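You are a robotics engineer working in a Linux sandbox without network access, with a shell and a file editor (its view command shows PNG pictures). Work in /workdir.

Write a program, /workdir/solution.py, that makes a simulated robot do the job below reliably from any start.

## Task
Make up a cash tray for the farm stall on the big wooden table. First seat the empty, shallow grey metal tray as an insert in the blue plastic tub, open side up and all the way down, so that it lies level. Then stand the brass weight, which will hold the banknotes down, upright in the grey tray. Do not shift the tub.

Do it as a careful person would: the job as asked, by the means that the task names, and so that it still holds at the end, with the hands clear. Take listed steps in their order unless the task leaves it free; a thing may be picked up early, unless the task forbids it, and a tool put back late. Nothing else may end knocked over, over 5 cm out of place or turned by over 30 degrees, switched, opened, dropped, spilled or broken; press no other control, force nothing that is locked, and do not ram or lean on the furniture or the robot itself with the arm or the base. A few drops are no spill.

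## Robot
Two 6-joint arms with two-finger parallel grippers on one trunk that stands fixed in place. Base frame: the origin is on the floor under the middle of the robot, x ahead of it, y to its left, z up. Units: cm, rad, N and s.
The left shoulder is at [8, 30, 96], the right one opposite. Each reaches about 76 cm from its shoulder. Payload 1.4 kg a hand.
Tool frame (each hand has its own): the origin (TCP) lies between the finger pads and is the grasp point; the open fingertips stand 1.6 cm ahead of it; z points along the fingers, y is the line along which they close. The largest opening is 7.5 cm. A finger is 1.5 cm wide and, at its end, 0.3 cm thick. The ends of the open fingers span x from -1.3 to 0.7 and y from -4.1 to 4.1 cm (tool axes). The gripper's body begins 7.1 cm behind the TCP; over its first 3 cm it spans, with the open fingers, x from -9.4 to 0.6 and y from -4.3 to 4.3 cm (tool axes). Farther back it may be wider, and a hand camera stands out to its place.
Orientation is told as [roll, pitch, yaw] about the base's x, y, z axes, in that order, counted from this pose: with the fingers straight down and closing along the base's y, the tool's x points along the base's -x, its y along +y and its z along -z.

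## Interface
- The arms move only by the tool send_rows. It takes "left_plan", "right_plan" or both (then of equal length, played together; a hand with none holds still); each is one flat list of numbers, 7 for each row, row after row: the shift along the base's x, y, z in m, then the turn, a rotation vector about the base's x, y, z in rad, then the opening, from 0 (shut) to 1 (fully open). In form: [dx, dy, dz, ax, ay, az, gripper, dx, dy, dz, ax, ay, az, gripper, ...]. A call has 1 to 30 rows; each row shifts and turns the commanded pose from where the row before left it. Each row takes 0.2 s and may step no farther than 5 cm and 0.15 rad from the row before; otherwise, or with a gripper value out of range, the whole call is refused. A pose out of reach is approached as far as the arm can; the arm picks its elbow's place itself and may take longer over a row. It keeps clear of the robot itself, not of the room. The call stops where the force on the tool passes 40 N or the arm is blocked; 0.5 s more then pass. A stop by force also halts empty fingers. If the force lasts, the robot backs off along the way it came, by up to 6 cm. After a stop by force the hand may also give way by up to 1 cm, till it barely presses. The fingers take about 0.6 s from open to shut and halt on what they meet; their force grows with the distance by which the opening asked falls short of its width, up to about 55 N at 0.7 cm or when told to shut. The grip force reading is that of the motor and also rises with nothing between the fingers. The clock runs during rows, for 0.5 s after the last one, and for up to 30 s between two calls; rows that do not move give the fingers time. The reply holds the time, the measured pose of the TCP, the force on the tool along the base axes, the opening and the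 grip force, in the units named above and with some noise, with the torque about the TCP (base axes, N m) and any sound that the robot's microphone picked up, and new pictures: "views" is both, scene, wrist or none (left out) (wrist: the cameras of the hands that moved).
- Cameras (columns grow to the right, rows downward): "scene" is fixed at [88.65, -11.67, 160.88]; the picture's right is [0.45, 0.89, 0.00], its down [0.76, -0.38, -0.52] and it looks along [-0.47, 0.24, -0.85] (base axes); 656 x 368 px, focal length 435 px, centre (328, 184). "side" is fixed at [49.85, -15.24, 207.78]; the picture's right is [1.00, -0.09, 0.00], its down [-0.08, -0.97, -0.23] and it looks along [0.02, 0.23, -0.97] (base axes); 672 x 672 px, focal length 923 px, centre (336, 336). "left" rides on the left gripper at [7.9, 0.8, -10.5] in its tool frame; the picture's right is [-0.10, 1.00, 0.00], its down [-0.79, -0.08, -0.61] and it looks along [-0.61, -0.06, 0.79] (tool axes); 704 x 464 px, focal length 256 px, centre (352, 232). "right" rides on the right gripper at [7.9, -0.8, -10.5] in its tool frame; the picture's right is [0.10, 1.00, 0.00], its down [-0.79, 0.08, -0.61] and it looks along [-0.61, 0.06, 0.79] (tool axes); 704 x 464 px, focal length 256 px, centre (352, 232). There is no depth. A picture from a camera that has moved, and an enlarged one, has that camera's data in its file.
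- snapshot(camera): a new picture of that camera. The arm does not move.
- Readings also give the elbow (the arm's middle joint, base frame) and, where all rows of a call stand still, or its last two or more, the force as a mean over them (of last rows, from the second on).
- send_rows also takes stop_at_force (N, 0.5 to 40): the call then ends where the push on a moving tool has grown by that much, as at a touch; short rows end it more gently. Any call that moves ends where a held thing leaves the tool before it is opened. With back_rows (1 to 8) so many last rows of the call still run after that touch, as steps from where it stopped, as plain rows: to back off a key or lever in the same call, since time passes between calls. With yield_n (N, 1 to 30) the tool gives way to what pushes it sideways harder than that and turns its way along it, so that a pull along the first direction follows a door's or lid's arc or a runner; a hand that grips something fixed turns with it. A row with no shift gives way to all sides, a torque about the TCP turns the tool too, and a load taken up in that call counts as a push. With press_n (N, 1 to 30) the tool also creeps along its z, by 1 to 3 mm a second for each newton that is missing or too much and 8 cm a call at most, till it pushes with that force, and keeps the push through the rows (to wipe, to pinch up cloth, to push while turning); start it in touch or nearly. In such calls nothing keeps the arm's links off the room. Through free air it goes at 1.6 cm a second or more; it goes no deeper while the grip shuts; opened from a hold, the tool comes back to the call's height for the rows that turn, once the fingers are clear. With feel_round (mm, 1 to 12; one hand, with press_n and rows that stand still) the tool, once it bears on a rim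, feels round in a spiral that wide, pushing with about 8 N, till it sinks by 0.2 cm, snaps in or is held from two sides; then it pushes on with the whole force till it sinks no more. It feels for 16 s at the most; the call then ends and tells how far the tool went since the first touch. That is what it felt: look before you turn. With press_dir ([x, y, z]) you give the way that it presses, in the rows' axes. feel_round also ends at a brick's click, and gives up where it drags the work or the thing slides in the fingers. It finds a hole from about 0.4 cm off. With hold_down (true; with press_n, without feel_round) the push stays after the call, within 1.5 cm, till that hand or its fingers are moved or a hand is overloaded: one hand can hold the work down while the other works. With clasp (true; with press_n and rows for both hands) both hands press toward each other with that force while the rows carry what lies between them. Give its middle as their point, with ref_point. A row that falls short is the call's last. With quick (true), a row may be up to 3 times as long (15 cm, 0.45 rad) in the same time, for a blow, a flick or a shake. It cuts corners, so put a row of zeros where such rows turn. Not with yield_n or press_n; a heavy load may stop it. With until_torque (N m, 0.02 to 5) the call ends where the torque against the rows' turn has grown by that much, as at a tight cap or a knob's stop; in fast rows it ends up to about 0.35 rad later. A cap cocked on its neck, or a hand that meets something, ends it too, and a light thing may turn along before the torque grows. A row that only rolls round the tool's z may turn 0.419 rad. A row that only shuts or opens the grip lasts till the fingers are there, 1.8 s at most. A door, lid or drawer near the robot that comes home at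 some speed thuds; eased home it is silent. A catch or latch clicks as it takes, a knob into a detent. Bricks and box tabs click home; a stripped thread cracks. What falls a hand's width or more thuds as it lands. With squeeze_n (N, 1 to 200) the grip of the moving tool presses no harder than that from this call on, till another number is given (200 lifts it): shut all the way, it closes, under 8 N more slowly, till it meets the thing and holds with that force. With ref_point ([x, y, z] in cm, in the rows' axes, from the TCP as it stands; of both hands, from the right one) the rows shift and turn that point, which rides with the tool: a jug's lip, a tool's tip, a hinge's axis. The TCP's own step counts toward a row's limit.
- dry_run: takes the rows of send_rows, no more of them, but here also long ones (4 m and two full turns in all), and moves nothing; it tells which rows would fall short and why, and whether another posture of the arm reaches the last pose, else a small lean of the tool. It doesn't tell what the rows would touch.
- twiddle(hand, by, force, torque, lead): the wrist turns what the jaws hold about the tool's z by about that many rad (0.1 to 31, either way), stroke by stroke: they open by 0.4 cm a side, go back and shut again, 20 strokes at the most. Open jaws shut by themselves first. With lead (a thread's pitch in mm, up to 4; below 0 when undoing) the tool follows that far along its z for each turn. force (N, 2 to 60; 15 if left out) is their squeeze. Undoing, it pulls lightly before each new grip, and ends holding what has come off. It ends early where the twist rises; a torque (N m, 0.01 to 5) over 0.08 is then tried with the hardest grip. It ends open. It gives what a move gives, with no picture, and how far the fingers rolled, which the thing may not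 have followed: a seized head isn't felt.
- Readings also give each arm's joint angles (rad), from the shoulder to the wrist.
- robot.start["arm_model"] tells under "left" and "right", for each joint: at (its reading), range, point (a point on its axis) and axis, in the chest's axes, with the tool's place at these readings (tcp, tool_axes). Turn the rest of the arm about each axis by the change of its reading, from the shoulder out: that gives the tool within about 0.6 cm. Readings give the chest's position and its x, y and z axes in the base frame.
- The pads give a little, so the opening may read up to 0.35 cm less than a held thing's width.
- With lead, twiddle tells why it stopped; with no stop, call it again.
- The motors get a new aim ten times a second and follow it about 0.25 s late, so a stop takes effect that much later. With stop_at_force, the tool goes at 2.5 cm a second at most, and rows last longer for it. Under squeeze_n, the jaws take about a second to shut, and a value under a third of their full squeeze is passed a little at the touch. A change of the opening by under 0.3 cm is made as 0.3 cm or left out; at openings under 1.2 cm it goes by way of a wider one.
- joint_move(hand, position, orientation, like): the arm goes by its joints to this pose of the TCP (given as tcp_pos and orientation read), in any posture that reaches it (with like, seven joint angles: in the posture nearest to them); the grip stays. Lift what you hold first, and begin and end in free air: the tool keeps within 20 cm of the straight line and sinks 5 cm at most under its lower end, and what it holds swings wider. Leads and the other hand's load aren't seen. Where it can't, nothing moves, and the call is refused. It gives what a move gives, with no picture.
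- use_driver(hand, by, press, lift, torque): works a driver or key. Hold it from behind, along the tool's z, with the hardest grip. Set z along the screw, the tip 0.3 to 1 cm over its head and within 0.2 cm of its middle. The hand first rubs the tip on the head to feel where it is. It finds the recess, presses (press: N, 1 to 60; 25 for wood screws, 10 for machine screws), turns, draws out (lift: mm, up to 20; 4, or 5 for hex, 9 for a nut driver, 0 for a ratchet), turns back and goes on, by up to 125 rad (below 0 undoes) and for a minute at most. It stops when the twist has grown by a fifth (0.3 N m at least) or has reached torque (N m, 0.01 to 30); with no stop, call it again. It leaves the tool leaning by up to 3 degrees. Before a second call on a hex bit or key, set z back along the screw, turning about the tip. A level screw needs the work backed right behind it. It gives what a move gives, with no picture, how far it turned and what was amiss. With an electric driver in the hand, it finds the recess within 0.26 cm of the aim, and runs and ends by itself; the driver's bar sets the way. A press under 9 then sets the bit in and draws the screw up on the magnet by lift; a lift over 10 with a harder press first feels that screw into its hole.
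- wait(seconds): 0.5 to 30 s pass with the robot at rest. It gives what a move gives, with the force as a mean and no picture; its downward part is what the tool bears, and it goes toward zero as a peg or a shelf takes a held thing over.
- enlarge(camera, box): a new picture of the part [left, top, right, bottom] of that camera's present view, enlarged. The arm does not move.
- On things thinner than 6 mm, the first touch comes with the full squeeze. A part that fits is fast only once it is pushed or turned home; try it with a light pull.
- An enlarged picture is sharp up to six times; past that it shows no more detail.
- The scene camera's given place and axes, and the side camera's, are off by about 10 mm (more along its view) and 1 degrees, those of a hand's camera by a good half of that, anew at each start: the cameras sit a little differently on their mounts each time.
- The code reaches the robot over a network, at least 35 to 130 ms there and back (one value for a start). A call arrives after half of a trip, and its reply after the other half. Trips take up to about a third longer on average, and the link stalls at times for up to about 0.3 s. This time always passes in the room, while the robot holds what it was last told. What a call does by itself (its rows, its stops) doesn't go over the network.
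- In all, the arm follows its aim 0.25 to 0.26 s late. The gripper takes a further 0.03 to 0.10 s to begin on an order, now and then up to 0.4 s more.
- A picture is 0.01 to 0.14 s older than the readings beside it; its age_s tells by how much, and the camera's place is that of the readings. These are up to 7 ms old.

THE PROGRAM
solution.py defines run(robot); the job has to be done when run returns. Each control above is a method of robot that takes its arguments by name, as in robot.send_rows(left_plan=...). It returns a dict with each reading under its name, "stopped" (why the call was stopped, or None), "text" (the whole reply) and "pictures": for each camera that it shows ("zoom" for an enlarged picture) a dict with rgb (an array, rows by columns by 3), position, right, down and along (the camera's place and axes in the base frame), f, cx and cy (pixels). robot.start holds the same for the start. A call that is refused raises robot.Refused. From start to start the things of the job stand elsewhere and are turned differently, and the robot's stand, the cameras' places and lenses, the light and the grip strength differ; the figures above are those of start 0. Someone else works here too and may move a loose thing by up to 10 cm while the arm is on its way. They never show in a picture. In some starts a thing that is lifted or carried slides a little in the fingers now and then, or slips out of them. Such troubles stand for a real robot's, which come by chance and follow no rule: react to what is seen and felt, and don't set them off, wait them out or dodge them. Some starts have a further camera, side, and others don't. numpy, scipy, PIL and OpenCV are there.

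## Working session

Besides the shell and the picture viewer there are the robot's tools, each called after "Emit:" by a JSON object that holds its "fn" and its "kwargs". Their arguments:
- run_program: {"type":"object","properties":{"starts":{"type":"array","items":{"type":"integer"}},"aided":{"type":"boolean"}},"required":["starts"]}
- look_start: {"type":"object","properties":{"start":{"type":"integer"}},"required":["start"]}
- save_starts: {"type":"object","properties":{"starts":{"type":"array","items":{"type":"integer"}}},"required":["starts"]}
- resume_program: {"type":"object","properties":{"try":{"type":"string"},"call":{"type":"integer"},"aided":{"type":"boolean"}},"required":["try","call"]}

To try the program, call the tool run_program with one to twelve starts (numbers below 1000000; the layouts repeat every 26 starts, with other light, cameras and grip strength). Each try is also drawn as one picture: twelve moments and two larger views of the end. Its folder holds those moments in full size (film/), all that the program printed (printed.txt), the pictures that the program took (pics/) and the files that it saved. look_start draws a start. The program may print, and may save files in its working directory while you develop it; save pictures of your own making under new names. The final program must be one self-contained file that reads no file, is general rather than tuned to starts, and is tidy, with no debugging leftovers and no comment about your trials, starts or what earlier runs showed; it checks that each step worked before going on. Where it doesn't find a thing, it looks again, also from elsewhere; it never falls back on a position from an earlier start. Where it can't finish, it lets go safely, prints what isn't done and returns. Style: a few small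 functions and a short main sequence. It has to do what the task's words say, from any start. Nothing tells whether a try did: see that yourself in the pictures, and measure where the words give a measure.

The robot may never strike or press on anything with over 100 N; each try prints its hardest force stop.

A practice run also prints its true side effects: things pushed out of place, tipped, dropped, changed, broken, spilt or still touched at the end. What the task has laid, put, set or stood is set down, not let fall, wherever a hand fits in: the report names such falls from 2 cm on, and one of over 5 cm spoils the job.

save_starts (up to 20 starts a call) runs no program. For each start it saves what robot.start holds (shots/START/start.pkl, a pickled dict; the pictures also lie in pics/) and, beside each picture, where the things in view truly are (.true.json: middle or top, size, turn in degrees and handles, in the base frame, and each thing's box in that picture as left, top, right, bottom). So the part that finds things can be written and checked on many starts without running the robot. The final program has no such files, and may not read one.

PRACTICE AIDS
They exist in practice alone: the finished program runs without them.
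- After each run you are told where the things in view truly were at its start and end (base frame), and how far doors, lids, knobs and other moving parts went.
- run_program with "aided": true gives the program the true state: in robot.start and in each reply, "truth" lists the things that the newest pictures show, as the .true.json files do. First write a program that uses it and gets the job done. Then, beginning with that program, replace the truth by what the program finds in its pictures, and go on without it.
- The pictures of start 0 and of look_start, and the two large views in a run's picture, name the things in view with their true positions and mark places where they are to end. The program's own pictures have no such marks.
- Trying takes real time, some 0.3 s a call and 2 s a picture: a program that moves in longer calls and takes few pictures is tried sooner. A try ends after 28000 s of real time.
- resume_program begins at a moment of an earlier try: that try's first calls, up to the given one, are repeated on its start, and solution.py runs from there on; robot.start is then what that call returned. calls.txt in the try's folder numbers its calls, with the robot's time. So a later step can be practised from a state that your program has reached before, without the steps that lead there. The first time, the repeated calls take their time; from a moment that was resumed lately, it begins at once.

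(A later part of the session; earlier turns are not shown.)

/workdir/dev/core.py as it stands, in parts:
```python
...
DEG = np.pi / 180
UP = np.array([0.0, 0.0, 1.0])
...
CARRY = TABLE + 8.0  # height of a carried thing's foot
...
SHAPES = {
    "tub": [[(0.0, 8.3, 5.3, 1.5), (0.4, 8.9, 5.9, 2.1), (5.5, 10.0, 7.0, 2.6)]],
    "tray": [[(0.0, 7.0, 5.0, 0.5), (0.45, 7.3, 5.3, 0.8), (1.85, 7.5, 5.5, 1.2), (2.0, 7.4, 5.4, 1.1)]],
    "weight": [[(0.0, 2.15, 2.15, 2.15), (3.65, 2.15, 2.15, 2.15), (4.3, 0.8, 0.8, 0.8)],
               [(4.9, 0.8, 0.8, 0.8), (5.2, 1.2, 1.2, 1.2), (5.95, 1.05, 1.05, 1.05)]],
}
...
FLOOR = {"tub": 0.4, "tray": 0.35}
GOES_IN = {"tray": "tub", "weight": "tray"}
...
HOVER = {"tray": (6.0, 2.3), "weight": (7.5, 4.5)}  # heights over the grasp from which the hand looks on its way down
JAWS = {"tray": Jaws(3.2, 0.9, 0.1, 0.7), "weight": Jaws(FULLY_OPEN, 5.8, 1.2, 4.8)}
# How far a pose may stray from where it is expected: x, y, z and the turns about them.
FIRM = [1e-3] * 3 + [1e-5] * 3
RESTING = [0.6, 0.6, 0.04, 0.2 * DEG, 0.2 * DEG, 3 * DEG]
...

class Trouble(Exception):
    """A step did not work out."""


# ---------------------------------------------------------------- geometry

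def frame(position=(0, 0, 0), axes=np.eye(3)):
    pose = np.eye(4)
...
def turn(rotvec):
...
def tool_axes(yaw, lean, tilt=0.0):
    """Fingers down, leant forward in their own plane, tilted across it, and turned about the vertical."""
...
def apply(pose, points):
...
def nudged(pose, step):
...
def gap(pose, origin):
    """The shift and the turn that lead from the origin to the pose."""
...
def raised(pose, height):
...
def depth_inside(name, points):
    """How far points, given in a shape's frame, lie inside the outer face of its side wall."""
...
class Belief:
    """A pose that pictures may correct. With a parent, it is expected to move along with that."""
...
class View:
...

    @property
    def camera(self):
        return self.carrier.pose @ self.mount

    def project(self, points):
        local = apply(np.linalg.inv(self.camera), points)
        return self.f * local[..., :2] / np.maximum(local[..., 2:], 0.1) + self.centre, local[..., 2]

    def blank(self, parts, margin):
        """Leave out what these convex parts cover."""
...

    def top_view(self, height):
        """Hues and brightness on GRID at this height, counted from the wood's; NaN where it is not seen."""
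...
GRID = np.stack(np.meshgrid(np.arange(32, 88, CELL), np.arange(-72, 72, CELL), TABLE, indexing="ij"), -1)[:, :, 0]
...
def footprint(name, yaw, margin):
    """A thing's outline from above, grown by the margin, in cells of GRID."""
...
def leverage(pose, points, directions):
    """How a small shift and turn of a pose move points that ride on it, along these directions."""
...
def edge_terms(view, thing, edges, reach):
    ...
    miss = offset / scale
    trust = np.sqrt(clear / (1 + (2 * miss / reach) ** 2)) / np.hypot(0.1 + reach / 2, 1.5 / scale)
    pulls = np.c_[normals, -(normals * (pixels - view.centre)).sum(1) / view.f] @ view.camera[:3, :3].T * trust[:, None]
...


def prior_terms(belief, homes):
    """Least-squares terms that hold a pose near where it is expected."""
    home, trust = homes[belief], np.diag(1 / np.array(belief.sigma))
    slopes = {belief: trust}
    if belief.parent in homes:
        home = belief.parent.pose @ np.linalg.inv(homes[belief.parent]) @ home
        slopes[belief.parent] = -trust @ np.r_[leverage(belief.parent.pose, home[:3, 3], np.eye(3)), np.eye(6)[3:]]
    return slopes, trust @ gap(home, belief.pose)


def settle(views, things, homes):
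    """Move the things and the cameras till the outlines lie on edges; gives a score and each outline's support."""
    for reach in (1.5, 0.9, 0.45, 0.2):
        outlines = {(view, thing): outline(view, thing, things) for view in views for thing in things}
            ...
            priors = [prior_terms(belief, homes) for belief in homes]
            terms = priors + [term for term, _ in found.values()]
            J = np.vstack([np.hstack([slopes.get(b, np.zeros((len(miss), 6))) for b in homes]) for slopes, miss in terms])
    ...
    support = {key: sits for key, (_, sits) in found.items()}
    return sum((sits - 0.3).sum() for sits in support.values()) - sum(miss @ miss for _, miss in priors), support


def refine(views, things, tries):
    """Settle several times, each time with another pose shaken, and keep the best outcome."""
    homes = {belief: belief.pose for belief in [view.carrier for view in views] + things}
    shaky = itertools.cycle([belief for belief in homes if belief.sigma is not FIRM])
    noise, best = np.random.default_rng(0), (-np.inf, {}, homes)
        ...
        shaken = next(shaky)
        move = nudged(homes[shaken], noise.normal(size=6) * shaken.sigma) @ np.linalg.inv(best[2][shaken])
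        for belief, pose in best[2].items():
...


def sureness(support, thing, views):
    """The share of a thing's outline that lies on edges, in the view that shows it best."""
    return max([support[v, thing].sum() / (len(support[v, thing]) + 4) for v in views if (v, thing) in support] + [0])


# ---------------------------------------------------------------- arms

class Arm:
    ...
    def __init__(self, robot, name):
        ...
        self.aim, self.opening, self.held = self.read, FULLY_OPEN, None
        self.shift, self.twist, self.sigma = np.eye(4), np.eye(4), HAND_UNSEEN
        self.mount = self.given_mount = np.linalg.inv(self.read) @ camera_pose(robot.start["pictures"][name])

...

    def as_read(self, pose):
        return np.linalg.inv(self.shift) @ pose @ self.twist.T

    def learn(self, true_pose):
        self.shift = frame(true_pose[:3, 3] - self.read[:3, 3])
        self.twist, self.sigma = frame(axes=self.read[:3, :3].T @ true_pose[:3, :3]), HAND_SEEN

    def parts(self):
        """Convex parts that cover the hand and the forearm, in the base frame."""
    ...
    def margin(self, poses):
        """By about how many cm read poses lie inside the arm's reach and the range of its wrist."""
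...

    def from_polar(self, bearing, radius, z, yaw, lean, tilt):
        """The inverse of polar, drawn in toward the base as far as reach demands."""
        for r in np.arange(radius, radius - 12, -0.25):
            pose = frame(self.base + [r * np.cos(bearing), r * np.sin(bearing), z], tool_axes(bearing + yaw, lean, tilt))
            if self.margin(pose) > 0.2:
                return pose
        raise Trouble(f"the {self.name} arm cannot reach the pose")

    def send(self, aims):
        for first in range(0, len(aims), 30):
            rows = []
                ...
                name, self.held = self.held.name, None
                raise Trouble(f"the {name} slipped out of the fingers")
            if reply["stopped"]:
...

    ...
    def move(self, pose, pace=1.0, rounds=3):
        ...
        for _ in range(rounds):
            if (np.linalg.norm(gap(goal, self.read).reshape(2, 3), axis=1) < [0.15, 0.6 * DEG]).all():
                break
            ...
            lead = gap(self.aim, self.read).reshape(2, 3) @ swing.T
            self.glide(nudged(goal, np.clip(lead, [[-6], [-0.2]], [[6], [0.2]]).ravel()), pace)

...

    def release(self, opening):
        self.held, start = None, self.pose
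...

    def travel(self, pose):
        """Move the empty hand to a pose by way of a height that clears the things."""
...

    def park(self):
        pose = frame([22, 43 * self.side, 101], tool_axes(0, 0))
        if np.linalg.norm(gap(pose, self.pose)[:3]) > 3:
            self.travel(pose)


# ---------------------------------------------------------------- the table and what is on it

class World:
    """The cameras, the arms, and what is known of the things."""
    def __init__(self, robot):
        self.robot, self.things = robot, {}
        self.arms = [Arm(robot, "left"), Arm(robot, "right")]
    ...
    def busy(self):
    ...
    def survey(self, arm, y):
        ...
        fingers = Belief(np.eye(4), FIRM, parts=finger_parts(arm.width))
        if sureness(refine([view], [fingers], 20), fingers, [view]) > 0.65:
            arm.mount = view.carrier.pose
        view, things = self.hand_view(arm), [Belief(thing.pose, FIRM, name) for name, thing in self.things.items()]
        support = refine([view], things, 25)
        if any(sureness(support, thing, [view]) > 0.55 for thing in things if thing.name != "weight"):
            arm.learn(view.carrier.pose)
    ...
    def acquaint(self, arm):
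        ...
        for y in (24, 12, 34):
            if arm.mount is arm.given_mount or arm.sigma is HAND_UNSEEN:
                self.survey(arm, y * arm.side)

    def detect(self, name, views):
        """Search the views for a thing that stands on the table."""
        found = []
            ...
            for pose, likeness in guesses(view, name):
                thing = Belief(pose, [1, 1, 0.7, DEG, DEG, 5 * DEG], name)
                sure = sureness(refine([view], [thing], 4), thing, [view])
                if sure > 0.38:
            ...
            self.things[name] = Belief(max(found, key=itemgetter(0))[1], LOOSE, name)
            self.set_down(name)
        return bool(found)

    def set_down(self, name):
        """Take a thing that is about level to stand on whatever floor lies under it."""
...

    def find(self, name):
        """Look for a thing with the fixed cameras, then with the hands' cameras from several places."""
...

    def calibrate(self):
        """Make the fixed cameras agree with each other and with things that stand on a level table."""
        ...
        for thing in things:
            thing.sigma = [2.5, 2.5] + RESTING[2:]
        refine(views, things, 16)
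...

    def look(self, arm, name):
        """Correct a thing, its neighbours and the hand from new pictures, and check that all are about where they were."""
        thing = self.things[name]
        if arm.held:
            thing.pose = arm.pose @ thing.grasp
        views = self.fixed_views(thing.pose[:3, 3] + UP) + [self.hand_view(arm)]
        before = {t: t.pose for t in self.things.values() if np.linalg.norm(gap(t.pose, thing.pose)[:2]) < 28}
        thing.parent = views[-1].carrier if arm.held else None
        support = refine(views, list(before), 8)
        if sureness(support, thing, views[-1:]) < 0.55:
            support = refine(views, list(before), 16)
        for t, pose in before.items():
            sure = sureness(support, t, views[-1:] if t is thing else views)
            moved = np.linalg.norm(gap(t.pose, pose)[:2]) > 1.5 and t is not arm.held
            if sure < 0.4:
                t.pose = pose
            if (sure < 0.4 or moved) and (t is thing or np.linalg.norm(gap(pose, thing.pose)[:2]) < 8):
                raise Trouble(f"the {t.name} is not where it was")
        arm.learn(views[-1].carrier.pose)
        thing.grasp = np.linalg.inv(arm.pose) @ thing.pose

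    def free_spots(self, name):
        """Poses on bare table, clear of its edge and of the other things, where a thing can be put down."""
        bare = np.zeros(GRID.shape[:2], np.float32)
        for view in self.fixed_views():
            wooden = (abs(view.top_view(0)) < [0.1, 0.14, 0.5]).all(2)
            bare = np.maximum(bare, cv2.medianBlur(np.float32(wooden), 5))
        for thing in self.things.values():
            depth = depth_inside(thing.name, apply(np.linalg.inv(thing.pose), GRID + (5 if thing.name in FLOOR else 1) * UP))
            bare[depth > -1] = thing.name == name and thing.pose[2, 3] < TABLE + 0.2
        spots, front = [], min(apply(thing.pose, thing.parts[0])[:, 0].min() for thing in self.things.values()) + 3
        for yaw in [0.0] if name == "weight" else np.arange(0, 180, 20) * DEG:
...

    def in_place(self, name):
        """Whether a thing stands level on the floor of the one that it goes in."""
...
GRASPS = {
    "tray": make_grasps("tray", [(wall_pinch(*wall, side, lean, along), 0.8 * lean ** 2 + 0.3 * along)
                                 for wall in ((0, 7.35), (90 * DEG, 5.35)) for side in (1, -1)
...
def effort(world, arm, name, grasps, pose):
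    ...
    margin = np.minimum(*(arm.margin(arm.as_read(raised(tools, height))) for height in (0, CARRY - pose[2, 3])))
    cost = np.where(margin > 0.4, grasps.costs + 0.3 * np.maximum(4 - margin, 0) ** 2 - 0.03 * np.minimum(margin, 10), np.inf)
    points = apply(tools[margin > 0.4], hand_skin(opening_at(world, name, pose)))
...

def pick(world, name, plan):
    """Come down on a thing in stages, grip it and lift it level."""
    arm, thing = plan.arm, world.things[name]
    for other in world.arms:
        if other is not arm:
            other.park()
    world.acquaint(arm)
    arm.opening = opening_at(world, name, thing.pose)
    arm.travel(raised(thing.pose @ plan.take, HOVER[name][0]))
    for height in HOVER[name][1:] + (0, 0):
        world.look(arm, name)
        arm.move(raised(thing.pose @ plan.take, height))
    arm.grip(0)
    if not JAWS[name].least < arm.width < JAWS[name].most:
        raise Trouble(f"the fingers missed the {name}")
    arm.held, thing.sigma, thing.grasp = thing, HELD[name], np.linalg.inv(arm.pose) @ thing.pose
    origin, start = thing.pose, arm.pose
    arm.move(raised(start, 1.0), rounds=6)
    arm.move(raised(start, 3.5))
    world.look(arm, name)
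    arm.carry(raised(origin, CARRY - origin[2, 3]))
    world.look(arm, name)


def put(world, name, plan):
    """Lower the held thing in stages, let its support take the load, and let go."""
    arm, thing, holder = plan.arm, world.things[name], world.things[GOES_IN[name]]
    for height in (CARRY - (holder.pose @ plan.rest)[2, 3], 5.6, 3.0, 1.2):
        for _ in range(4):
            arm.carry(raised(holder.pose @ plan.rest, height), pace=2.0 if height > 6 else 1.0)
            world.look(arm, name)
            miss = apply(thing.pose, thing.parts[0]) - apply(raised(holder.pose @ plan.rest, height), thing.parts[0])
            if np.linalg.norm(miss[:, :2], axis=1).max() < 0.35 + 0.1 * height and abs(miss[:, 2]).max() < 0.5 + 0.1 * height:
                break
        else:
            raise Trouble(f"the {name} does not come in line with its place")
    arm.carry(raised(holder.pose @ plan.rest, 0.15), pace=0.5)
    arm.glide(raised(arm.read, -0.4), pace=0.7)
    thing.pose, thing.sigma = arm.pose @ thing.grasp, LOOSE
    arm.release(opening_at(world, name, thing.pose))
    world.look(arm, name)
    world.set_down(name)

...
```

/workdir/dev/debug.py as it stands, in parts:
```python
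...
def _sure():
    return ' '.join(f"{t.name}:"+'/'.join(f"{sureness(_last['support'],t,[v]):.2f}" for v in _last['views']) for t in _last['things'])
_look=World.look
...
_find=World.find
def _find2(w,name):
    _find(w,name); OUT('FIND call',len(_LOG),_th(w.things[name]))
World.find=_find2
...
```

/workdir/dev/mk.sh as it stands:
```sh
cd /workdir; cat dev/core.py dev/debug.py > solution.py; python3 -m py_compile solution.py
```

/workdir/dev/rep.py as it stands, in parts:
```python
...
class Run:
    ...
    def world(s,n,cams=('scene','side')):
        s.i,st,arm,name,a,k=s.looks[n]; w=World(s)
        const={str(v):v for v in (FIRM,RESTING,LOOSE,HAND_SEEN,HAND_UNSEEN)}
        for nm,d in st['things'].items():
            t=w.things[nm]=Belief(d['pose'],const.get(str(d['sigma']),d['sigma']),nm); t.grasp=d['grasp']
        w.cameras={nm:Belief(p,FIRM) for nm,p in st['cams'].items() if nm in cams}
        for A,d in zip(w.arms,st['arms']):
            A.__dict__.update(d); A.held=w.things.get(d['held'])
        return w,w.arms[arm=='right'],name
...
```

```bash
cd /workdir; python3 - <<'E'
s=open('dev/core.py').read()
def rep(a,b):
    global s
    assert s.count(a)==1,(s.count(a),a)
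    s=s.replace(a,b)
def between(a,b,new):
    global s
    i=s.index(a); j=s.index(b,i) if b else len(s); s=s[:i]+new+s[j:]
between('FIRM = [1e-3]','class Trouble','''FIRM = np.repeat([1e-3, 1e-5], 3)
RESTING = np.array([0.5, 0.5, 1e-3, 1e-5, 1e-5, 2.5 * DEG])
LOOSE = np.repeat([0.6, 4 * DEG], 3)
HELD = {"tray": np.repeat([0.5, 3 * DEG], 3), "weight": np.repeat([0.4, 0.4 * DEG], 3)}
FIXED_CAMERA = np.repeat([1.2, 0.9 * DEG], 3)
HAND_CAMERA = np.repeat([0.6, 0.6 * DEG], 3)
HAND_UNSEEN = np.repeat([1.2, 4 * DEG], 3)
HAND_SEEN = np.repeat([0.7, 2.5 * DEG], 3)
LEAST_SHAKE = np.repeat([0.9, 2 * DEG], 3)


''')
rep('''    """A step did not work out."""
''','''    """A step did not work out."""


class Moved(Trouble):
    """A thing is no longer where it stood."""
''')
rep("trust = np.sqrt(clear / (1 + (2 * miss / reach) ** 2)) /","trust = 0.7 * np.sqrt(clear / (1 + (2 * miss / reach) ** 2)) /")
between('def prior_terms','def settle','''def prior_terms(belief, homes):
    """Least-squares terms that hold a pose near where it is expected, and what its straying costs."""
    home, slopes = homes[belief], {belief: np.eye(6)}
    if belief.parent in homes:
        home = belief.parent.pose @ np.linalg.inv(homes[belief.parent]) @ home
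        slopes[belief.parent] = -np.r_[leverage(belief.parent.pose, home[:3, 3], np.eye(3)), np.eye(6)[3:]]
    miss = gap(home, belief.pose)
    surprise = 1 + ((miss / belief.sigma) ** 2).sum() / 12
    trust = np.diag(1 / belief.sigma) / np.sqrt(surprise)
    return ({key: trust @ slope for key, slope in slopes.items()}, trust @ miss), 6 * np.log(surprise)


''')
rep("terms = priors + [term for term, _ in found.values()]","terms = [term for term, _ in priors + list(found.values())]")
rep("- sum(miss @ miss for _, miss in priors), support","- sum(cost for _, cost in priors), support")
rep("if belief.sigma is not FIRM])","if belief.sigma is not FIRM and belief.sigma is not RESTING])")
rep("        move = nudged(homes[shaken], noise.normal(size=6) * shaken.sigma) @ np.linalg.inv(best[2][shaken])",
"""        shake = noise.normal(size=6) * np.maximum(shaken.sigma, LEAST_SHAKE) * (shaken.sigma > FIRM)
        move = nudged(homes[shaken], shake) @ np.linalg.inv(best[2][shaken])""")
between('def sureness','# ------','''def sureness(support, thing, views):
    """The share of a thing's visible outline that lies on edges, and the number of its points."""
    sits = np.concatenate([support.get((view, thing), []) for view in views])
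    return sits.sum() / (len(sits) + 4), len(sits)


''')
rep("self.shift, self.twist, self.sigma = np.eye(4), np.eye(4), HAND_UNSEEN","self.shift, self.twist, self.seen_at, self.origin = np.eye(4), np.eye(4), None, None")
rep('''    def as_read(self, pose):''','''    @property
    def sigma(self):
        """The farther the hand has gone since it was placed by sight, the less sure its pose is."""
        if self.seen_at is None:
            return HAND_UNSEEN
        distance, angle = np.linalg.norm(gap(self.read, self.seen_at).reshape(2, 3), axis=1)
        return HAND_SEEN * min(0.3 + distance / 30 + angle / 1.5, 1)

    def as_read(self, pose):''')
rep("self.twist, self.sigma = frame(axes=self.read[:3, :3].T @ true_pose[:3, :3]), HAND_SEEN","self.twist, self.seen_at = frame(axes=self.read[:3, :3].T @ true_pose[:3, :3]), self.read")
between('    def from_polar','    def send','''    def from_polar(self, bearing, radius, z, yaw, lean, tilt):
        """The inverse of polar, drawn in toward the base or leant forward as far as reach demands."""
        for give in np.arange(0, 15, 0.25):
            for r, leant in ((radius - give, lean), (radius, lean + 3 * DEG * give)):
                pose = frame(self.base + [r * np.cos(bearing), r * np.sin(bearing), z], tool_axes(bearing + yaw, leant, tilt))
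                if self.margin(pose) > 0.2:
                    return pose
        raise Trouble(f"the {self.name} arm cannot reach the pose")

''')
rep("< [0.15, 0.6 * DEG]).all():","< [0.18, 0.8 * DEG]).all():")
rep("            self.glide(nudged(goal, np.clip(lead, [[-6], [-0.2]], [[6], [0.2]]).ravel()), pace)",
"""            most = np.array([[3.5, 3.5, 7.5], [0.2] * 3] if self.held else [[1.0, 1.0, 1.5], [0.04] * 3])
            self.glide(nudged(goal, np.clip(lead, np.maximum(-most, [-9, -9, -1.2]), most).ravel()), pace)""")
between('    def release(self','    def travel','''    def set_down(self, pose, opening):
        """Lower the held thing till its support bears it, and let go."""
        self.carry(raised(pose, 0.15), pace=0.6)
        self.glide(raised(self.read, -0.5), pace=0.7)
        self.held.pose, self.held.sigma = self.pose @ self.held.grasp, LOOSE
        self.release(opening)

    def release(self, opening):
        self.held, start = None, self.pose
        self.grip(opening)
        self.move(raised(start, 1.5), rounds=2)
        self.move(raised(start, 7.5), rounds=1)

    def carry_back(self):
        """Bring the held thing over the spot that it was taken from."""
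        for pose in (self.pose @ self.held.grasp, self.origin):
            self.carry(raised(pose, CARRY - pose[2, 3]), pace=1.5)

''')
between('    def park(self)','# ------','''    def park(self):
        if self.opening == 0:
            self.release(1.0)
        pose = frame([24, 47 * self.side, 100], tool_axes(0.6 * self.side, 20 * DEG))
        if np.linalg.norm(gap(pose, self.pose)[:3]) > 3:
            self.travel(pose)


''')
rep("self.robot, self.things = robot, {}","self.robot, self.things, self.bare = robot, {}, None")
rep("fingers, [view]) > 0.65","fingers, [view])[0] > 0.65")
rep("thing, [view]) > 0.55 for","thing, [view])[0] > 0.6 for")
rep("support = refine([view], things, 25)","support = refine([view], things, 40)")
rep("arm.sigma is HAND_UNSEEN:","arm.seen_at is None:")
rep("                self.survey(arm, y * arm.side)\n\n    def detect","                self.survey(arm, y * arm.side)\n        arm.park()\n\n    def detect")
rep("Belief(pose, [1, 1, 0.7, DEG, DEG, 5 * DEG], name)","Belief(pose, np.array([1, 1, 0.7, DEG, DEG, 5 * DEG]), name)")
rep("refine([view], [thing], 4), thing, [view])","refine([view], [thing], 4), thing, [view])[0]")
s=s.replace("self.set_down(name)","self.level(name)").replace("def set_down(self, name)","def level(self, name)").replace("world.set_down(name)","world.level(name)")
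rep("thing.sigma = [2.5, 2.5] + RESTING[2:]","thing.sigma = RESTING * [5, 5, 1, 1, 1, 1]")
between('    def find(self','    def calibrate','''    def find(self, name, views):
        """Look for a thing in the fixed cameras' views, then with the free hands from several places."""
        self.things.pop(name, None)
        if self.detect(name, views):
            return
        for y, arm in itertools.product((24, 6, 42), [arm for arm in self.arms if not arm.held]):
            views = [self.survey(arm, y * arm.side)]
            arm.park()
            if self.detect(name, views + self.fixed_views()):
                return
        raise Trouble(f"the {name} is not to be seen")

    def take_stock(self):
        """With the free hands out of the way, find all that is not held, and where the table is bare."""
        for arm in self.arms:
            if not arm.held:
                arm.park()
        views = self.fixed_views()
        for name in SHAPES:
            if not (self.busy and self.busy.held.name == name):
                self.find(name, views)
        if not self.busy:
            wooden = [(abs(view.top_view(0)) < [0.1, 0.14, 0.5]).all(2) for view in views]
            covered = [self.covered(thing, 2.5) for thing in self.things.values()]
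            self.bare = cv2.medianBlur(np.any(wooden + covered, axis=0).astype(np.uint8), 5)

    @staticmethod
    def covered(thing, margin):
        """The cells of GRID within the margin of a thing."""
        points = apply(np.linalg.inv(thing.pose), GRID) * [1, 1, 0] + (9 if thing.name in FLOOR else 1) * UP
        return depth_inside(thing.name, points) > -margin

''')
between('    def look(self','    def in_place','''    def look(self, arm, name):
        """Correct a thing, its neighbours and the hand from new pictures, and check that none is far from its place."""
        thing = self.things[name]
        if arm.held:
            thing.pose = arm.pose @ thing.grasp
        views = self.fixed_views(thing.pose[:3, 3] + UP) + [self.hand_view(arm)]
        before = {t: t.pose for t in self.things.values() if np.linalg.norm(gap(t.pose, thing.pose)[:2]) < 28}
        thing.parent = views[-1].carrier if arm.held else None
        support = refine(views, list(before), 20)
        for other, pose in before.items():
            sure, points = sureness(support, other, views)
            if points > 25 and sure < 0.42 or np.linalg.norm(gap(other.pose, pose)[:2]) > 1.5 and other is not arm.held:
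                other.pose = pose
                if other is arm.held:
                    raise Trouble(f"the {name} is not seen in the fingers")
                if other is thing or other.name in FLOOR and np.linalg.norm(gap(pose, thing.pose)[:2]) < 8:
                    raise Moved(f"the {other.name} is not where it was")
        arm.learn(views[-1].carrier.pose)
        thing.grasp = np.linalg.inv(arm.pose) @ thing.pose

    def free_spots(self, name):
        """Poses on bare table, clear of its edge and of the other things, where a thing can be put down."""
        taken = np.any([self.bare == 0] + [self.covered(t, 1.5) for t in self.things.values() if t.name != name], axis=0)
        front = min(apply(thing.pose, thing.parts[0])[:, 0].min() for thing in self.things.values()) + 3
        spots, handy = [], (abs(GRID[..., 1]) < 40) & (GRID[..., 0] > front) & (GRID[..., 0] < 66)
        for yaw in [0.0] if name == "weight" else np.arange(0, 180, 20) * DEG:
            free = handy & (cv2.filter2D(taken.astype(np.float32), -1, footprint(name, yaw, 1.5)) < 0.5)
            spots += [frame(point, turn(yaw * UP)) for point in GRID[::4, ::6][free[::4, ::6]]]
        return spots

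''')
rep("0.3 * np.maximum(4 - margin, 0) ** 2 - 0.03 * np.minimum(margin, 10)","0.3 * np.maximum(3.5 - margin, 0) ** 2 - 0.02 * np.minimum(margin, 10)")
rep("0.8 * lean ** 2 + 0.3 * along","1.2 * lean ** 2 + 0.3 * along")
between('def pick(',None,'''def pick(world, name, plan):
    """Come down on a thing in stages, grip it and lift it level."""
    arm, thing = plan.arm, world.things[name]
    for other in world.arms:
        if other is not arm:
            other.park()
    arm.opening = opening_at(world, name, thing.pose)
    arm.travel(raised(thing.pose @ plan.take, HOVER[name][0]))
    for height in HOVER[name][1:] + (0, 0):
        world.look(arm, name)
        arm.move(raised(thing.pose @ plan.take, height))
    if np.linalg.norm(gap(arm.pose, thing.pose @ plan.take)[:3]) > 0.9:
        raise Trouble(f"the fingers did not get down to the {name}")
    arm.grip(0)
    if not JAWS[name].least < arm.width < JAWS[name].most:
        raise Trouble(f"the fingers missed the {name}")
    arm.held, arm.origin, start = thing, thing.pose, arm.pose
    thing.sigma, thing.grasp = HELD[name], np.linalg.inv(start) @ thing.pose
    arm.move(raised(start, 1.0), rounds=6)
    arm.move(raised(start, 3.5))
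    world.look(arm, name)
    arm.carry(raised(arm.origin, CARRY - arm.origin[2, 3]))
    world.look(arm, name)


def put(world, name, plan):
    """Bring the held thing in line over its place, lower it in stages and let go."""
    arm, thing, holder = plan.arm, world.things[name], world.things[GOES_IN[name]]
    for height in (CARRY - (holder.pose @ plan.rest)[2, 3], 5.6, 3.0, 1.2):
        for _ in range(4):
            arm.carry(raised(holder.pose @ plan.rest, height), pace=2.0 if height > 6 else 1.0)
            world.look(arm, name)
            miss = apply(thing.pose, thing.parts[0]) - apply(raised(holder.pose @ plan.rest, height), thing.parts[0])
            if np.linalg.norm(miss[:, :2], axis=1).max() < 0.35 + 0.1 * height and abs(miss[:, 2]).max() < 0.5 + 0.1 * height:
                break
        else:
            raise Trouble(f"the {name} does not come in line with its place")
    arm.set_down(holder.pose @ plan.rest, opening_at(world, name, thing.pose))
    world.look(arm, name)
    world.level(name)


def put_back(world):
    arm = world.busy
    if arm:
        arm.carry_back()
        arm.set_down(arm.origin, opening_at(world, arm.held.name, arm.origin))


def bring(world, name):
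    """Get a thing into its holder, in as many moves and attempts as it takes."""
    mishap = None
    for _ in range(10):
        try:
            if mishap:
                if isinstance(mishap, Moved) and world.busy:
                    world.busy.carry_back()
                else:
                    put_back(world)
                world.take_stock()
            mishap = None
            if not world.busy:
                pick(world, name, plan_move(world, name))
            put(world, name, plan_move(world, name))
            if world.in_place(name):
                return
        except Trouble as trouble:
            print(f"{trouble}; looking again")
            mishap = trouble
    raise Trouble(f"the {name} could not be set in the {GOES_IN[name]}")


def run(robot):
    world = World(robot)
    try:
        world.take_stock()
        world.calibrate()
        for arm in world.arms:
            world.acquaint(arm)
        bring(world, "tray")
        bring(world, "weight")
        print("done")
    except Trouble as trouble:
        print(f"not done: {trouble}")
        put_back(world)
    for arm in world.arms:
        arm.park()
''')
open('dev/core.py','w').write(s)
s=open('dev/debug.py').read()
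rep("sureness(_last['support'],t,[v]):.2f","sureness(_last['support'],t,[v])[0]:.2f")
rep("def _find2(w,name):\n    _find(w,name);","def _find2(w,name,v):\n    _find(w,name,v);")
open('dev/debug.py','w').write(s)
s=open('dev/rep.py').read()
rep("const={str(v):v for v in (FIRM,RESTING,LOOSE,HAND_SEEN,HAND_UNSEEN)}","const=lambda nm,g,held:HELD[nm] if held else RESTING if g[2]<0.1 else LOOSE")
rep("const.get(str(d['sigma']),d['sigma'])","const(nm,d['sigma'],nm in[x['held'] for x in st['arms']])")
rep("A.__dict__.update(d);","A.__dict__.update({k:v for k,v in d.items() if k!='sigma'}); A.seen_at=d.get('seen_at',raised(A.read,30));")
open('dev/rep.py','w').write(s)
E
cat > dev/tlook.py <<'E'
from rep import *
import core
_r=core.refine; last={}
def rf(v,t,n):
    s=_r(v,t,n); last.update(v=v,t=t,s=s); return s
core.refine=rf
def one(r,n,cams=('scene','side'),pert=None):
    w,arm,name=r.world(n,cams); p=arm.pose
    if pert is not None: arm.learn(nudged(p,pert)); arm.seen_at=raised(arm.read,30)
    t0=time.time()
    try: w.look(arm,name); msg=''
    except Trouble as e: msg=str(e)
    return w,arm,p,msg,time.time()-t0
if __name__=='__main__':
    r=Run(sys.argv[1])
    for n in map(int,sys.argv[2:]):
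        w,arm,p,msg,dt=one(r,n); g=gap(arm.pose,p)
        print(n,g[:3].round(2),(g[3:]/DEG).round(1),{t.name:[round(float(sureness(last['s'],t,[v])[0]),2) for v in last['v']] for t in last['t']},msg,round(dt,1))
E
python3 dev/tlook.py runs/008_start6 0 1 2; python3 dev/tlook.py runs/008_start7 4 5 6 8 9; python3 dev/tlook.py runs/008_start4 30 31 32;  python3 dev/tlook.py runs/008_start2 7 9 11
```

```text
0 [-0.3  -0.45 -0.78] [ 1.2  0.9 -0.3] {'tub': [0.73, 0.87, 0.0], 'tray': [0.73, 0.82, 0.73]}  1.9
1 [-0.35 -0.25 -1.7 ] [ 2.3 -0.6  1.3] {'tub': [0.73, 0.86, 0.0], 'tray': [0.74, 0.82, 0.7]}  1.8
2 [-0.25 -0.23 -1.34] [ 1.7 -1.1  1.2] {'tub': [0.74, 0.86, 0.0], 'tray': [0.72, 0.82, 0.69]}  1.9
4 [0.23 0.42 0.27] [-0.1  0.7  0.2] {'tray': [0.76, 0.7, 0.8]}  1.2
5 [-0.23  0.08  0.19] [ 0.5 -0.7 -0.1] {'tray': [0.77, 0.71, 0.68]}  1.2
6 [-0.14 -0.43  0.29] [-0.2 -3.8  0.3] {'tray': [0.77, 0.7, 0.78]}  1.1
8 [0.01 0.56 0.45] [ 0.7  1.7 -0.3] {'tray': [0.78, 0.7, 0.8]}  1.2
9 [-0.01  0.    0.09] [0.2 0.1 0.1] {'tray': [0.08, 0.07, 0.47]} the tray is not where it was 1.2
30 [ 0.12  0.27 -0.55] [ 0.7 -0.3 -0.5] {'tub': [0.91, 0.86, 0.72], 'tray': [0.68, 0.62, 0.0], 'weight': [0.3, 0.0, 0.69]}  1.9
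31 [-0.15 -0.3   0.28] [-0.5  1.3  0.4] {'tub': [0.9, 0.85, 0.78], 'tray': [0.72, 0.64, 0.0], 'weight': [0.44, 0.0, 0.69]}  1.9
32 [-0.24 -0.5   0.47] [-0.7  0.4 -0. ] {'tub': [0.9, 0.86, 0.73], 'tray': [0.75, 0.67, 0.0], 'weight': [0.36, 0.0, 0.68]}  1.8
7 [-0.09 -0.26  0.05] [0.3 0.3 0.1] {'tub': [0.79, 0.91, 0.65], 'tray': [0.73, 0.66, 0.45], 'weight': [0.74, 0.62, 0.0]}  2.9
9 [ 0.15  0.15 -0.17] [-0.3  0.  -0.1] {'tub': [0.83, 0.91, 0.8], 'tray': [0.81, 0.78, 0.0], 'weight': [0.71, 0.45, 0.0]}  2.6
11 [-0.21 -0.1  -0.08] [ 1.4 -0.6  0.5] {'tray': [0.71, 0.6, 0.47], 'tub': [0.78, 0.91, 0.48], 'weight': [0.74, 0.6, 0.0]}  2.8
```

```bash
cd /workdir; sh dev/mk.sh; cat > dev/sum.sh <<'E'
for d in "$@"; do echo "== $d"; grep -E "PLAN|PRINT|grip|Trace|Error|END" $d/out.txt | cut -c1-150; done
E
```

```text
(no output)
```

Emit:
{"fn": "run_program", "kwargs": {"starts": [0,2,3,7,11,12], "aided": true}}

```text
start 0: the program ran to its end; ended at 450 s after 375 calls; force stops 0; side effects: none; picture: runs/010_start0/film.png
truly, at the start (base frame, cm): nut catch tray middle [58.9, 34.2, 81.0], turned 101.0 degrees; blue tray top [61.4, 13.9, 80.4], turned 54.0 degrees; 500 gram weight middle [66.1, -10.8, 83.0], turned -161.0 degrees; plastic tub middle [61.4, 13.9, 82.7], turned 54.0 degrees
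truly, at the end (base frame, cm): nut catch tray middle [61.9, 14.4, 81.4], turned 143.0 degrees; blue tray top [61.4, 13.9, 80.4], turned 54.0 degrees; 500 gram weight middle [61.9, 14.4, 83.8], turned 163.0 degrees
the tray is not where it was; looking again
the weight slipped out of the fingers; looking again
the weight slipped out of the fingers; looking again
done

start 2: the program ran to its end; ended at 188 s after 174 calls; force stops 0; side effects: none; picture: runs/010_start2/film.png
truly, at the start (base frame, cm): nut catch tray middle [67.6, 28.7, 81.0], turned 73.0 degrees; blue tray top [59.6, 0.0, 80.4], turned -60.0 degrees; 500 gram weight middle [47.6, -18.8, 83.0], turned 108.0 degrees; plastic tub middle [59.6, 0.0, 82.7], turned -60.0 degrees
truly, at the end (base frame, cm): nut catch tray middle [60.0, -0.6, 81.4], turned 29.0 degrees; blue tray top [59.6, 0.0, 80.4], turned -60.0 degrees; 500 gram weight middle [60.2, -0.8, 83.8], turned 49.0 degrees
done

start 3: the program ran to its end; ended at 255 s after 241 calls; force stops 0; side effects: none; picture: runs/010_start3/film.png
truly, at the start (base frame, cm): nut catch tray middle [62.5, 34.1, 81.0], turned 140.0 degrees; blue tray top [58.8, 3.9, 80.4], turned 125.0 degrees; 500 gram weight middle [55.8, -26.7, 83.0], turned -44.0 degrees; plastic tub middle [58.8, 3.9, 82.7], turned 125.0 degrees
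truly, at the end (base frame, cm): nut catch tray middle [59.5, 3.5, 81.4], turned -145.0 degrees; blue tray top [58.9, 3.9, 80.4], turned 125.0 degrees; 500 gram weight middle [58.7, 2.5, 83.8], turned -14.0 degrees
the tray is not where it was; looking again
done

start 7: the program ran to its end; ended at 195 s after 178 calls; force stops 0; side effects: none; picture: runs/010_start7/film.png
truly, at the start (base frame, cm): nut catch tray middle [49.9, 26.4, 81.0], turned -2.0 degrees; blue tray top [58.8, 0.2, 80.4], turned -61.0 degrees; 500 gram weight middle [56.4, -20.8, 83.0], turned 81.0 degrees; plastic tub middle [58.8, 0.2, 82.7], turned -61.0 degrees
truly, at the end (base frame, cm): nut catch tray middle [59.0, 0.2, 81.4], turned 29.0 degrees; blue tray top [58.7, 0.4, 80.4], turned -61.0 degrees; 500 gram weight middle [58.7, 0.0, 83.8], turned 91.0 degrees
the weight is not where it was; looking again
done

start 11: the program ran to its end; ended at 266 s after 247 calls; force stops 0; side effects: none; picture: runs/010_start11/film.png
truly, at the start (base frame, cm): nut catch tray middle [61.0, 15.4, 81.0], turned -154.0 degrees; blue tray top [58.8, -12.7, 80.4], turned 92.0 degrees; 500 gram weight middle [57.8, -37.7, 83.0], turned -55.0 degrees; plastic tub middle [58.8, -12.7, 82.7], turned 92.0 degrees
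truly, at the end (base frame, cm): nut catch tray middle [59.1, -11.8, 81.4], turned -178.0 degrees; blue tray top [58.9, -12.7, 80.4], turned 92.0 degrees; 500 gram weight middle [59.0, -11.9, 83.8], turned -35.0 degrees
the tray is not where it was; looking again
done

start 12: the program ran to its end; ended at 234 s after 224 calls; force stops 0; side effects: none; picture: runs/010_start12/film.png
truly, at the start (base frame, cm): nut catch tray middle [60.9, 20.0, 81.0], turned 33.0 degrees; blue tray top [57.8, -11.9, 80.4], turned 168.0 degrees; 500 gram weight middle [54.1, -30.2, 83.0], turned 66.0 degrees; plastic tub middle [57.8, -11.9, 82.7], turned 168.0 degrees
truly, at the end (base frame, cm): nut catch tray middle [58.4, -12.1, 81.4], turned 78.0 degrees; blue tray top [57.8, -12.0, 80.4], turned 168.0 degrees; 500 gram weight middle [57.7, -12.2, 83.8], turned 55.0 degrees
done
```

```bash
cd /workdir; cat > dev/events.py <<'E'
from rep import *
import re
# prints true pose changes of things while not held, tub drift, and grip/release heights
for d in sys.argv[1:]:
    r=Run(d); print('==',d); prev={}; tub0=None; tub=None
    held=False
    for i,(k,kw,rep) in enumerate(r.log):
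        if k=='send_rows':
            arm='left' if 'left_plan' in kw else 'right'
            if kw[arm+'_plan'][6]==0: prev={}
            held=kw[arm+'_plan'][6]==0
            if rep['stopped']: print('  ',i,rep['stopped'][:60],'tcp',rep[arm+'_tcp_pos'])
        for t in rep.get('truth') or []:
            n=t['name']
            if n=='blue tray':
                tub=np.r_[t['top'][:2],t['yaw']]; tub0=tub if tub0 is None else tub0
            if n in('nut catch tray','500 gram weight') and not held:
                c=np.array(t['centre'])
                if n in prev and np.linalg.norm(c-prev[n][0])>0.35: print('  ',i,n,'moved',prev[n],'->',t['centre'],t['yaw'],t['tilt'])
                if n not in prev and t['tilt']>2: print('  ',i,n,'TILTED',t['centre'],t['tilt'])
                prev[n]=(c,t['yaw'])
    if tub is not None: print('   tub drift',(tub-tub0).round(2))
E
python3 dev/events.py runs/010_*; sh dev/sum.sh runs/010_start0 runs/010_start7
```

```text
== runs/010_start0
   24 nut catch tray moved (array([58.9, 34.2, 81. ]), 101.0) -> [61.3, 34.5, 81.0] 101.0 0
   25 nut catch tray moved (array([61.3, 34.5, 81. ]), 101.0) -> [64.7, 34.8, 81.0] 101.0 0
   26 nut catch tray moved (array([64.7, 34.8, 81. ]), 101.0) -> [65.1, 34.9, 81.0] 101.0 0
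   27 nut catch tray moved (array([65.1, 34.9, 81. ]), 101.0) -> [67.5, 35.2, 81.0] 101.0 0
   263 stopped in row 4 (left hand): the held thing left the tool;  tcp [56.97, -4.79, 90.16]
   301 stopped in row 1 (left hand): the held thing left the tool;  tcp [56.88, -3.05, 90.86]
   tub drift [0. 0. 0.]
== runs/010_start11
   30 nut catch tray moved (array([61. , 15.4, 81. ]), -154.0) -> [60.9, 14.9, 81.0] -154.0 0
   31 nut catch tray moved (array([60.9, 14.9, 81. ]), -154.0) -> [59.6, 7.9, 81.0] -154.0 0
   tub drift [0.1 0.  0. ]
== runs/010_start12
   tub drift [ 0.  -0.1  0. ]
== runs/010_start2
   tub drift [0. 0. 0.]
== runs/010_start3
   23 nut catch tray moved (array([62.5, 34.1, 81. ]), 140.0) -> [62.8, 33.7, 81.0] 140.0 0
   24 nut catch tray moved (array([62.8, 33.7, 81. ]), 140.0) -> [67.5, 27.1, 81.0] 141.0 0
   tub drift [0.1 0.  0. ]
== runs/010_start7
   97 500 gram weight moved (array([ 56.4, -20.8,  83. ]), 81.0) -> [62.0, -18.7, 83.0] 80.0 0
   98 500 gram weight moved (array([ 62. , -18.7,  83. ]), 80.0) -> [63.6, -18.1, 83.0] 80.0 0
   tub drift [-0.1  0.2  0. ]
== runs/010_start0
PLAN tray call 22 left tcp [-7.3 0.0 2.2] r=46.3 yaw,lean,tilt=[-82 30 0] m=7.2 -> rest [0.7 -0.0 0.4] tip 0 cpu 0.0
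PRINT the tray is not where it was; looking again
PLAN tray call 33 left tcp [0.0 5.3 2.1] r=61.9 yaw,lean,tilt=[1 40 -0] m=5.4 -> rest [16.9 19.8 0.0] tip 0 cpu 1.0
   grip 0 -> 0.25 drift [-0.20 0.01 0.04][-0.0 0.6 0.1] at z=82.09
PLAN tray call 70 left tcp [-0.0 5.4 2.1] r=61.9 yaw,lean,tilt=[1 39 -0] m=2.2 -> rest [16.9 19.8 0.0] tip 0 cpu 0.6 r=46.8 yaw,lean,tilt=[45 39 -0] m
   grip 3.2 -> 3.21 drift [0.14 0.05 0.04][0.1 -0.4 0.1] at z=82.63
PLAN tray call 99 left tcp [-7.3 0.0 2.2] r=46.3 yaw,lean,tilt=[-34 30 0] m=13.0 -> rest [0.7 0.0 0.4] tip 0 cpu 0.0
   grip 0 -> 0.25 drift [0.11 -0.00 0.01][0.0 -0.1 0.0] at z=82.31
PLAN tray call 135 left tcp [-7.3 0.1 2.3] r=46.3 yaw,lean,tilt=[-34 30 1] m=11.2 -> rest [0.7 0.0 0.4] tip 0 cpu 0.0 r=56.3 yaw,lean,tilt=[-14 30 0] 
   grip 0.9 -> 0.91 drift [0.04 0.09 -0.16][-0.1 -0.1 0.1] at z=82.71
PLAN weight call 168 right tcp [0.0 0.0 2.4] r=63.7 yaw,lean,tilt=[6 50 0] m=5.0 -> rest [-17.7 -5.0 -0.4] tip 0 cpu 0.8
   grip 0 -> 4.19 drift [-0.02 0.04 -0.05][-0.2 -0.1 -0.1] at z=82.25
PLAN weight call 208 right tcp [0.1 -0.1 2.2] r=63.3 yaw,lean,tilt=[7 50 0] m=3.5 -> rest [-17.7 -4.8 -0.4] tip 0 cpu 0.4 r=56.9 yaw,lean,tilt=[8 50 -
   grip 7.5 -> 7.49 drift [0.01 -0.04 0.03][0.0 0.0 0.0] at z=82.12
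PLAN weight call 236 left tcp [0.0 0.0 2.4] r=59.6 yaw,lean,tilt=[9 40 0] m=6.4 -> rest [0.0 -0.0 0.3] tip 0 cpu 0.1
   grip 0 -> 4.2 drift [0.00 -0.09 0.09][-0.3 0.1 -0.2] at z=82.38
PRINT the weight slipped out of the fingers; looking again
   grip 1.0 -> 1.0 drift [0.00 0.04 -0.01][0.0 0.1 -0.0] at z=89.10
PLAN weight call 272 left tcp [0.0 0.0 2.4] r=58.9 yaw,lean,tilt=[32 45 0] m=6.8 -> rest [0.0 0.0 0.3] tip 0 cpu 0.1
   grip 0 -> 4.21 drift [0.05 -0.06 0.16][0.0 0.0 0.0] at z=82.47
PRINT the weight slipped out of the fingers; looking again
   grip 1.0 -> 1.0 drift [-0.05 0.03 -0.05][0.2 0.2 -0.0] at z=89.80
PLAN weight call 310 left tcp [0.0 0.0 2.4] r=59.8 yaw,lean,tilt=[43 50 0] m=5.3 -> rest [0.0 -0.0 0.3] tip 0 cpu 0.1
   grip 0 -> 4.22 drift [-0.04 0.05 -0.13][0.1 0.0 0.1] at z=82.24
PLAN weight call 344 left tcp [-0.1 0.0 2.2] r=59.9 yaw,lean,tilt=[44 49 0] m=3.7 -> rest [0.0 0.0 0.3] tip 0 cpu 0.1 r=58.6 yaw,lean,tilt=[-15 50 -0]
   grip 5.8 -> 5.82 drift [0.01 -0.02 0.01][0.0 0.0 0.0] at z=82.85
PRINT done
END clock 449.8 calls 375
== runs/010_start7
PLAN tray call 21 left tcp [7.3 0.0 2.1] r=43.9 yaw,lean,tilt=[-6 40 0] m=22.1 -> rest [-0.7 0.0 0.4] tip 0 cpu 0.0
   grip 0 -> 0.27 drift [-0.04 -0.01 -0.12][-0.2 -0.0 0.1] at z=81.99
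PLAN tray call 50 left tcp [7.3 0.2 2.2] r=43.7 yaw,lean,tilt=[-6 40 -1] m=18.4 -> rest [-0.7 0.0 0.4] tip 0 cpu 0.0 r=54.6 yaw,lean,tilt=[56 40 -1] m
   grip 0.9 -> 0.91 drift [0.05 -0.04 0.09][-0.0 -0.1 -0.2] at z=82.59
PLAN weight call 94 right tcp [0.0 0.0 2.4] r=50.7 yaw,lean,tilt=[-22 40 0] m=13.4 -> rest [-0.0 0.0 0.3] tip 0 cpu 0.1
PRINT the weight is not where it was; looking again
PLAN weight call 108 right tcp [0.0 0.0 2.4] r=58.3 yaw,lean,tilt=[0 45 0] m=8.8 -> rest [0.0 0.0 0.3] tip 0 cpu 0.1
   grip 0 -> 4.21 drift [0.08 0.05 0.05][-0.1 -0.2 -0.0] at z=82.42
PLAN weight call 145 right tcp [0.1 0.0 2.4] r=58.3 yaw,lean,tilt=[0 45 0] m=6.5 -> rest [-0.0 -0.0 0.3] tip 0 cpu 0.1 r=60.8 yaw,lean,tilt=[-7 45 0] 
   grip 5.8 -> 5.82 drift [0.01 0.05 0.00][0.0 -0.1 0.0] at z=82.97
PRINT done
END clock 195.3 calls 178
```

```bash
cd /workdir; python3 dev/calls.py runs/010_start0 259 272 | cut -c1-170; python3 dev/calls.py runs/010_start0 298 310 | cut -c1-170; python3 - <<'E'
s=open('dev/core.py').read()
def rep(a,b):
    global s
    assert s.count(a)==1,(s.count(a),a)
    s=s.replace(a,b)
def between(a,b,new):
    global s
    i=s.index(a); j=s.index(b,i) if b else len(s); s=s[:i]+new+s[j:]
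rep('''    """A thing is no longer where it stood."""
''','''    """A thing is no longer where it stood."""


class Dropped(Trouble):
    """A thing has left the fingers."""
''')
rep('raise Trouble(f"the {name} slipped out','raise Dropped(f"the {name} slipped out')
between('def bring(','def run(','''def recover(world, mishap):
    """Get back to a known state. A held thing is put back, unless only its holder has moved."""
    print(f"{mishap}; looking again")
    if world.busy and isinstance(mishap, Moved):
        world.busy.carry_back()
    else:
        put_back(world)
    world.take_stock()


def bring(world, name):
    """Get a thing into its holder, in as many moves and attempts as it takes."""
    mishap = None
    for _ in range(12):
        try:
            if mishap:
                recover(world, mishap)
            if not world.busy:
                if world.in_place(name) and not isinstance(mishap, Dropped):
                    return
                pick(world, name, plan_move(world, name))
            put(world, name, plan_move(world, name))
            mishap = None
        except Trouble as trouble:
            mishap = trouble
    raise Trouble(f"the {name} could not be set in the {GOES_IN[name]} ({mishap})")


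''')
open('dev/core.py','w').write(s)
E
sh dev/mk.sh
```

```text
259 302.4 left 1 [ 0.25 -0.27  0.86] [-0.7 -1.  -0.2] -> [55.29, -3.47, 83.6] open 4.2 54.8 [-1.3, 1.8, -4.4]  
260 303.2 left 1 [ 0.25 -0.26  0.83] [-0.8 -1.  -0.1] -> [55.23, -3.37, 83.69] open 4.2 54.6 [9.7, -6.7, -5.5]  
261 304.1 left 1 [ 0.31 -0.36  0.74] [-0.9 -1.3 -0.1] -> [55.15, -3.43, 83.72] open 4.2 54.9 [8.2, -6.1, -5.8]  
262 305.1 left 1 [ 0.39 -0.3   0.71] [-0.9 -1.4  0. ] -> [55.3, -3.58, 83.76] open 4.2 54.7 [-3.2, 2.3, -6.7]  
263 307.2 left 4 [ 0.24 -0.15  3.17] [-0.6 -0.8  0. ] -> [56.97, -4.79, 90.16] open 0.0 42.5 [3.9, -2.6, 1.8] stopped in row 4 (left hand):  
264 308.5 left 2 [0. 0. 0.] [0. 0. 0.] -> [56.97, -4.75, 90.15] open 1.0 0.1 [-1.0, 0.2, -1.2]  
265 309.5 left 2 [-0.   -0.04  1.51] [-0.  -0.1 -0. ] -> [56.91, -4.73, 90.99] open 1.0 0.0 [-3.2, 1.9, -2.1]  
266 310.4 left 1 [ 0.06 -0.06  0.67] [-0.4 -0.5  0. ] -> [56.9, -4.77, 91.16] open 1.0 0.1 [3.4, -3.5, -0.4]  
267 312.4 left 7 [ 0.07 -0.02  6.5 ] [-0.3 -0.3 -0. ] -> [57.19, -4.91, 99.38] open 1.0 0.1 [-6.0, 5.6, -2.4]  
268 318.4 left 26 [-33.34  50.99   1.67] [-1.2 25.9 58.8] -> [24.12, 46.21, 100.75] open 1.0 0.1 [3.2, 0.5, 0.1]  
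269 319.3 left 1 [-0.34 -0.05  0.3 ] [ 0.1 -0.2  0.1] -> [23.67, 46.23, 100.87] open 1.0 0.0 [0.5, -0.9, -2.2]  
270 snapshot scene [([61.9, 14.4, 81.4], 143.0, 0), ([55.3, -1.4, 83.0], -155.0, 0)]
271 snapshot side [([61.9, 14.4, 81.4], 143.0, 0), ([55.3, -1.4, 83.0], -155.0, 0)]
298 352.5 left 1 [ 0.36 -0.24  0.73] [-1.  -1.3  0. ] -> [55.24, -1.86, 83.87] open 4.21 54.9 [4.6, -3.8, -6.6]  
299 354.1 left 4 [ 0.33 -0.32  3.11] [-0.9 -1.   0.2] -> [55.55, -2.2, 86.45] open 4.21 54.7 [-3.2, 3.4, -8.1]  
300 354.9 left 1 [0.02 0.02 0.53] [-0.3 -0.2  0.3] -> [55.99, -2.54, 87.86] open 4.26 0.1 [-0.3, 0.9, -5.1]  
301 355.7 left 2 [-0.42  0.36 -0.88] [0.5 0.7 0. ] -> [56.88, -3.05, 90.86] open 0.0 41.2 [0.6, -1.3, 0.4] stopped in row 1 (left hand):  
302 357.0 left 2 [0. 0. 0.] [0. 0. 0.] -> [56.83, -3.02, 90.81] open 1.0 0.0 [-4.5, 3.8, -1.1]  
303 358.1 left 2 [ 0.05 -0.03  1.55] [-0.2 -0.2  0. ] -> [56.83, -3.14, 91.83] open 1.0 0.0 [-4.5, 3.1, -1.9]  
304 358.9 left 1 [0.05 0.09 0.53] [-0.2 -0.3 -0.1] -> [56.94, -2.98, 91.97] open 1.0 0.0 [-1.6, 0.4, -1.5]  
305 360.9 left 7 [-0.06 -0.07  6.39] [-0.1 -0.3 -0.2] -> [56.94, -3.05, 98.82] open 1.0 0.1 [-5.8, 4.6, -2.6]  
306 366.6 left 25 [-33.07  49.43   2.19] [-4.8 28.7 33.7] -> [24.08, 46.68, 101.37] open 1.0 0.1 [3.8, 1.7, 2.4]  
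307 367.5 left 1 [-0.24 -0.29 -0.36] [-0.7 -0.3  0.2] -> [23.65, 46.25, 100.96] open 1.0 0.1 [1.5, 1.4, 3.4]  
308 snapshot scene [([61.9, 14.4, 81.4], 143.0, 0), ([56.5, -1.0, 83.0], -154.0, 0)]
309 snapshot side [([61.9, 14.4, 81.4], 143.0, 0), ([56.5, -1.0, 83.0], -154.0, 0)]
```

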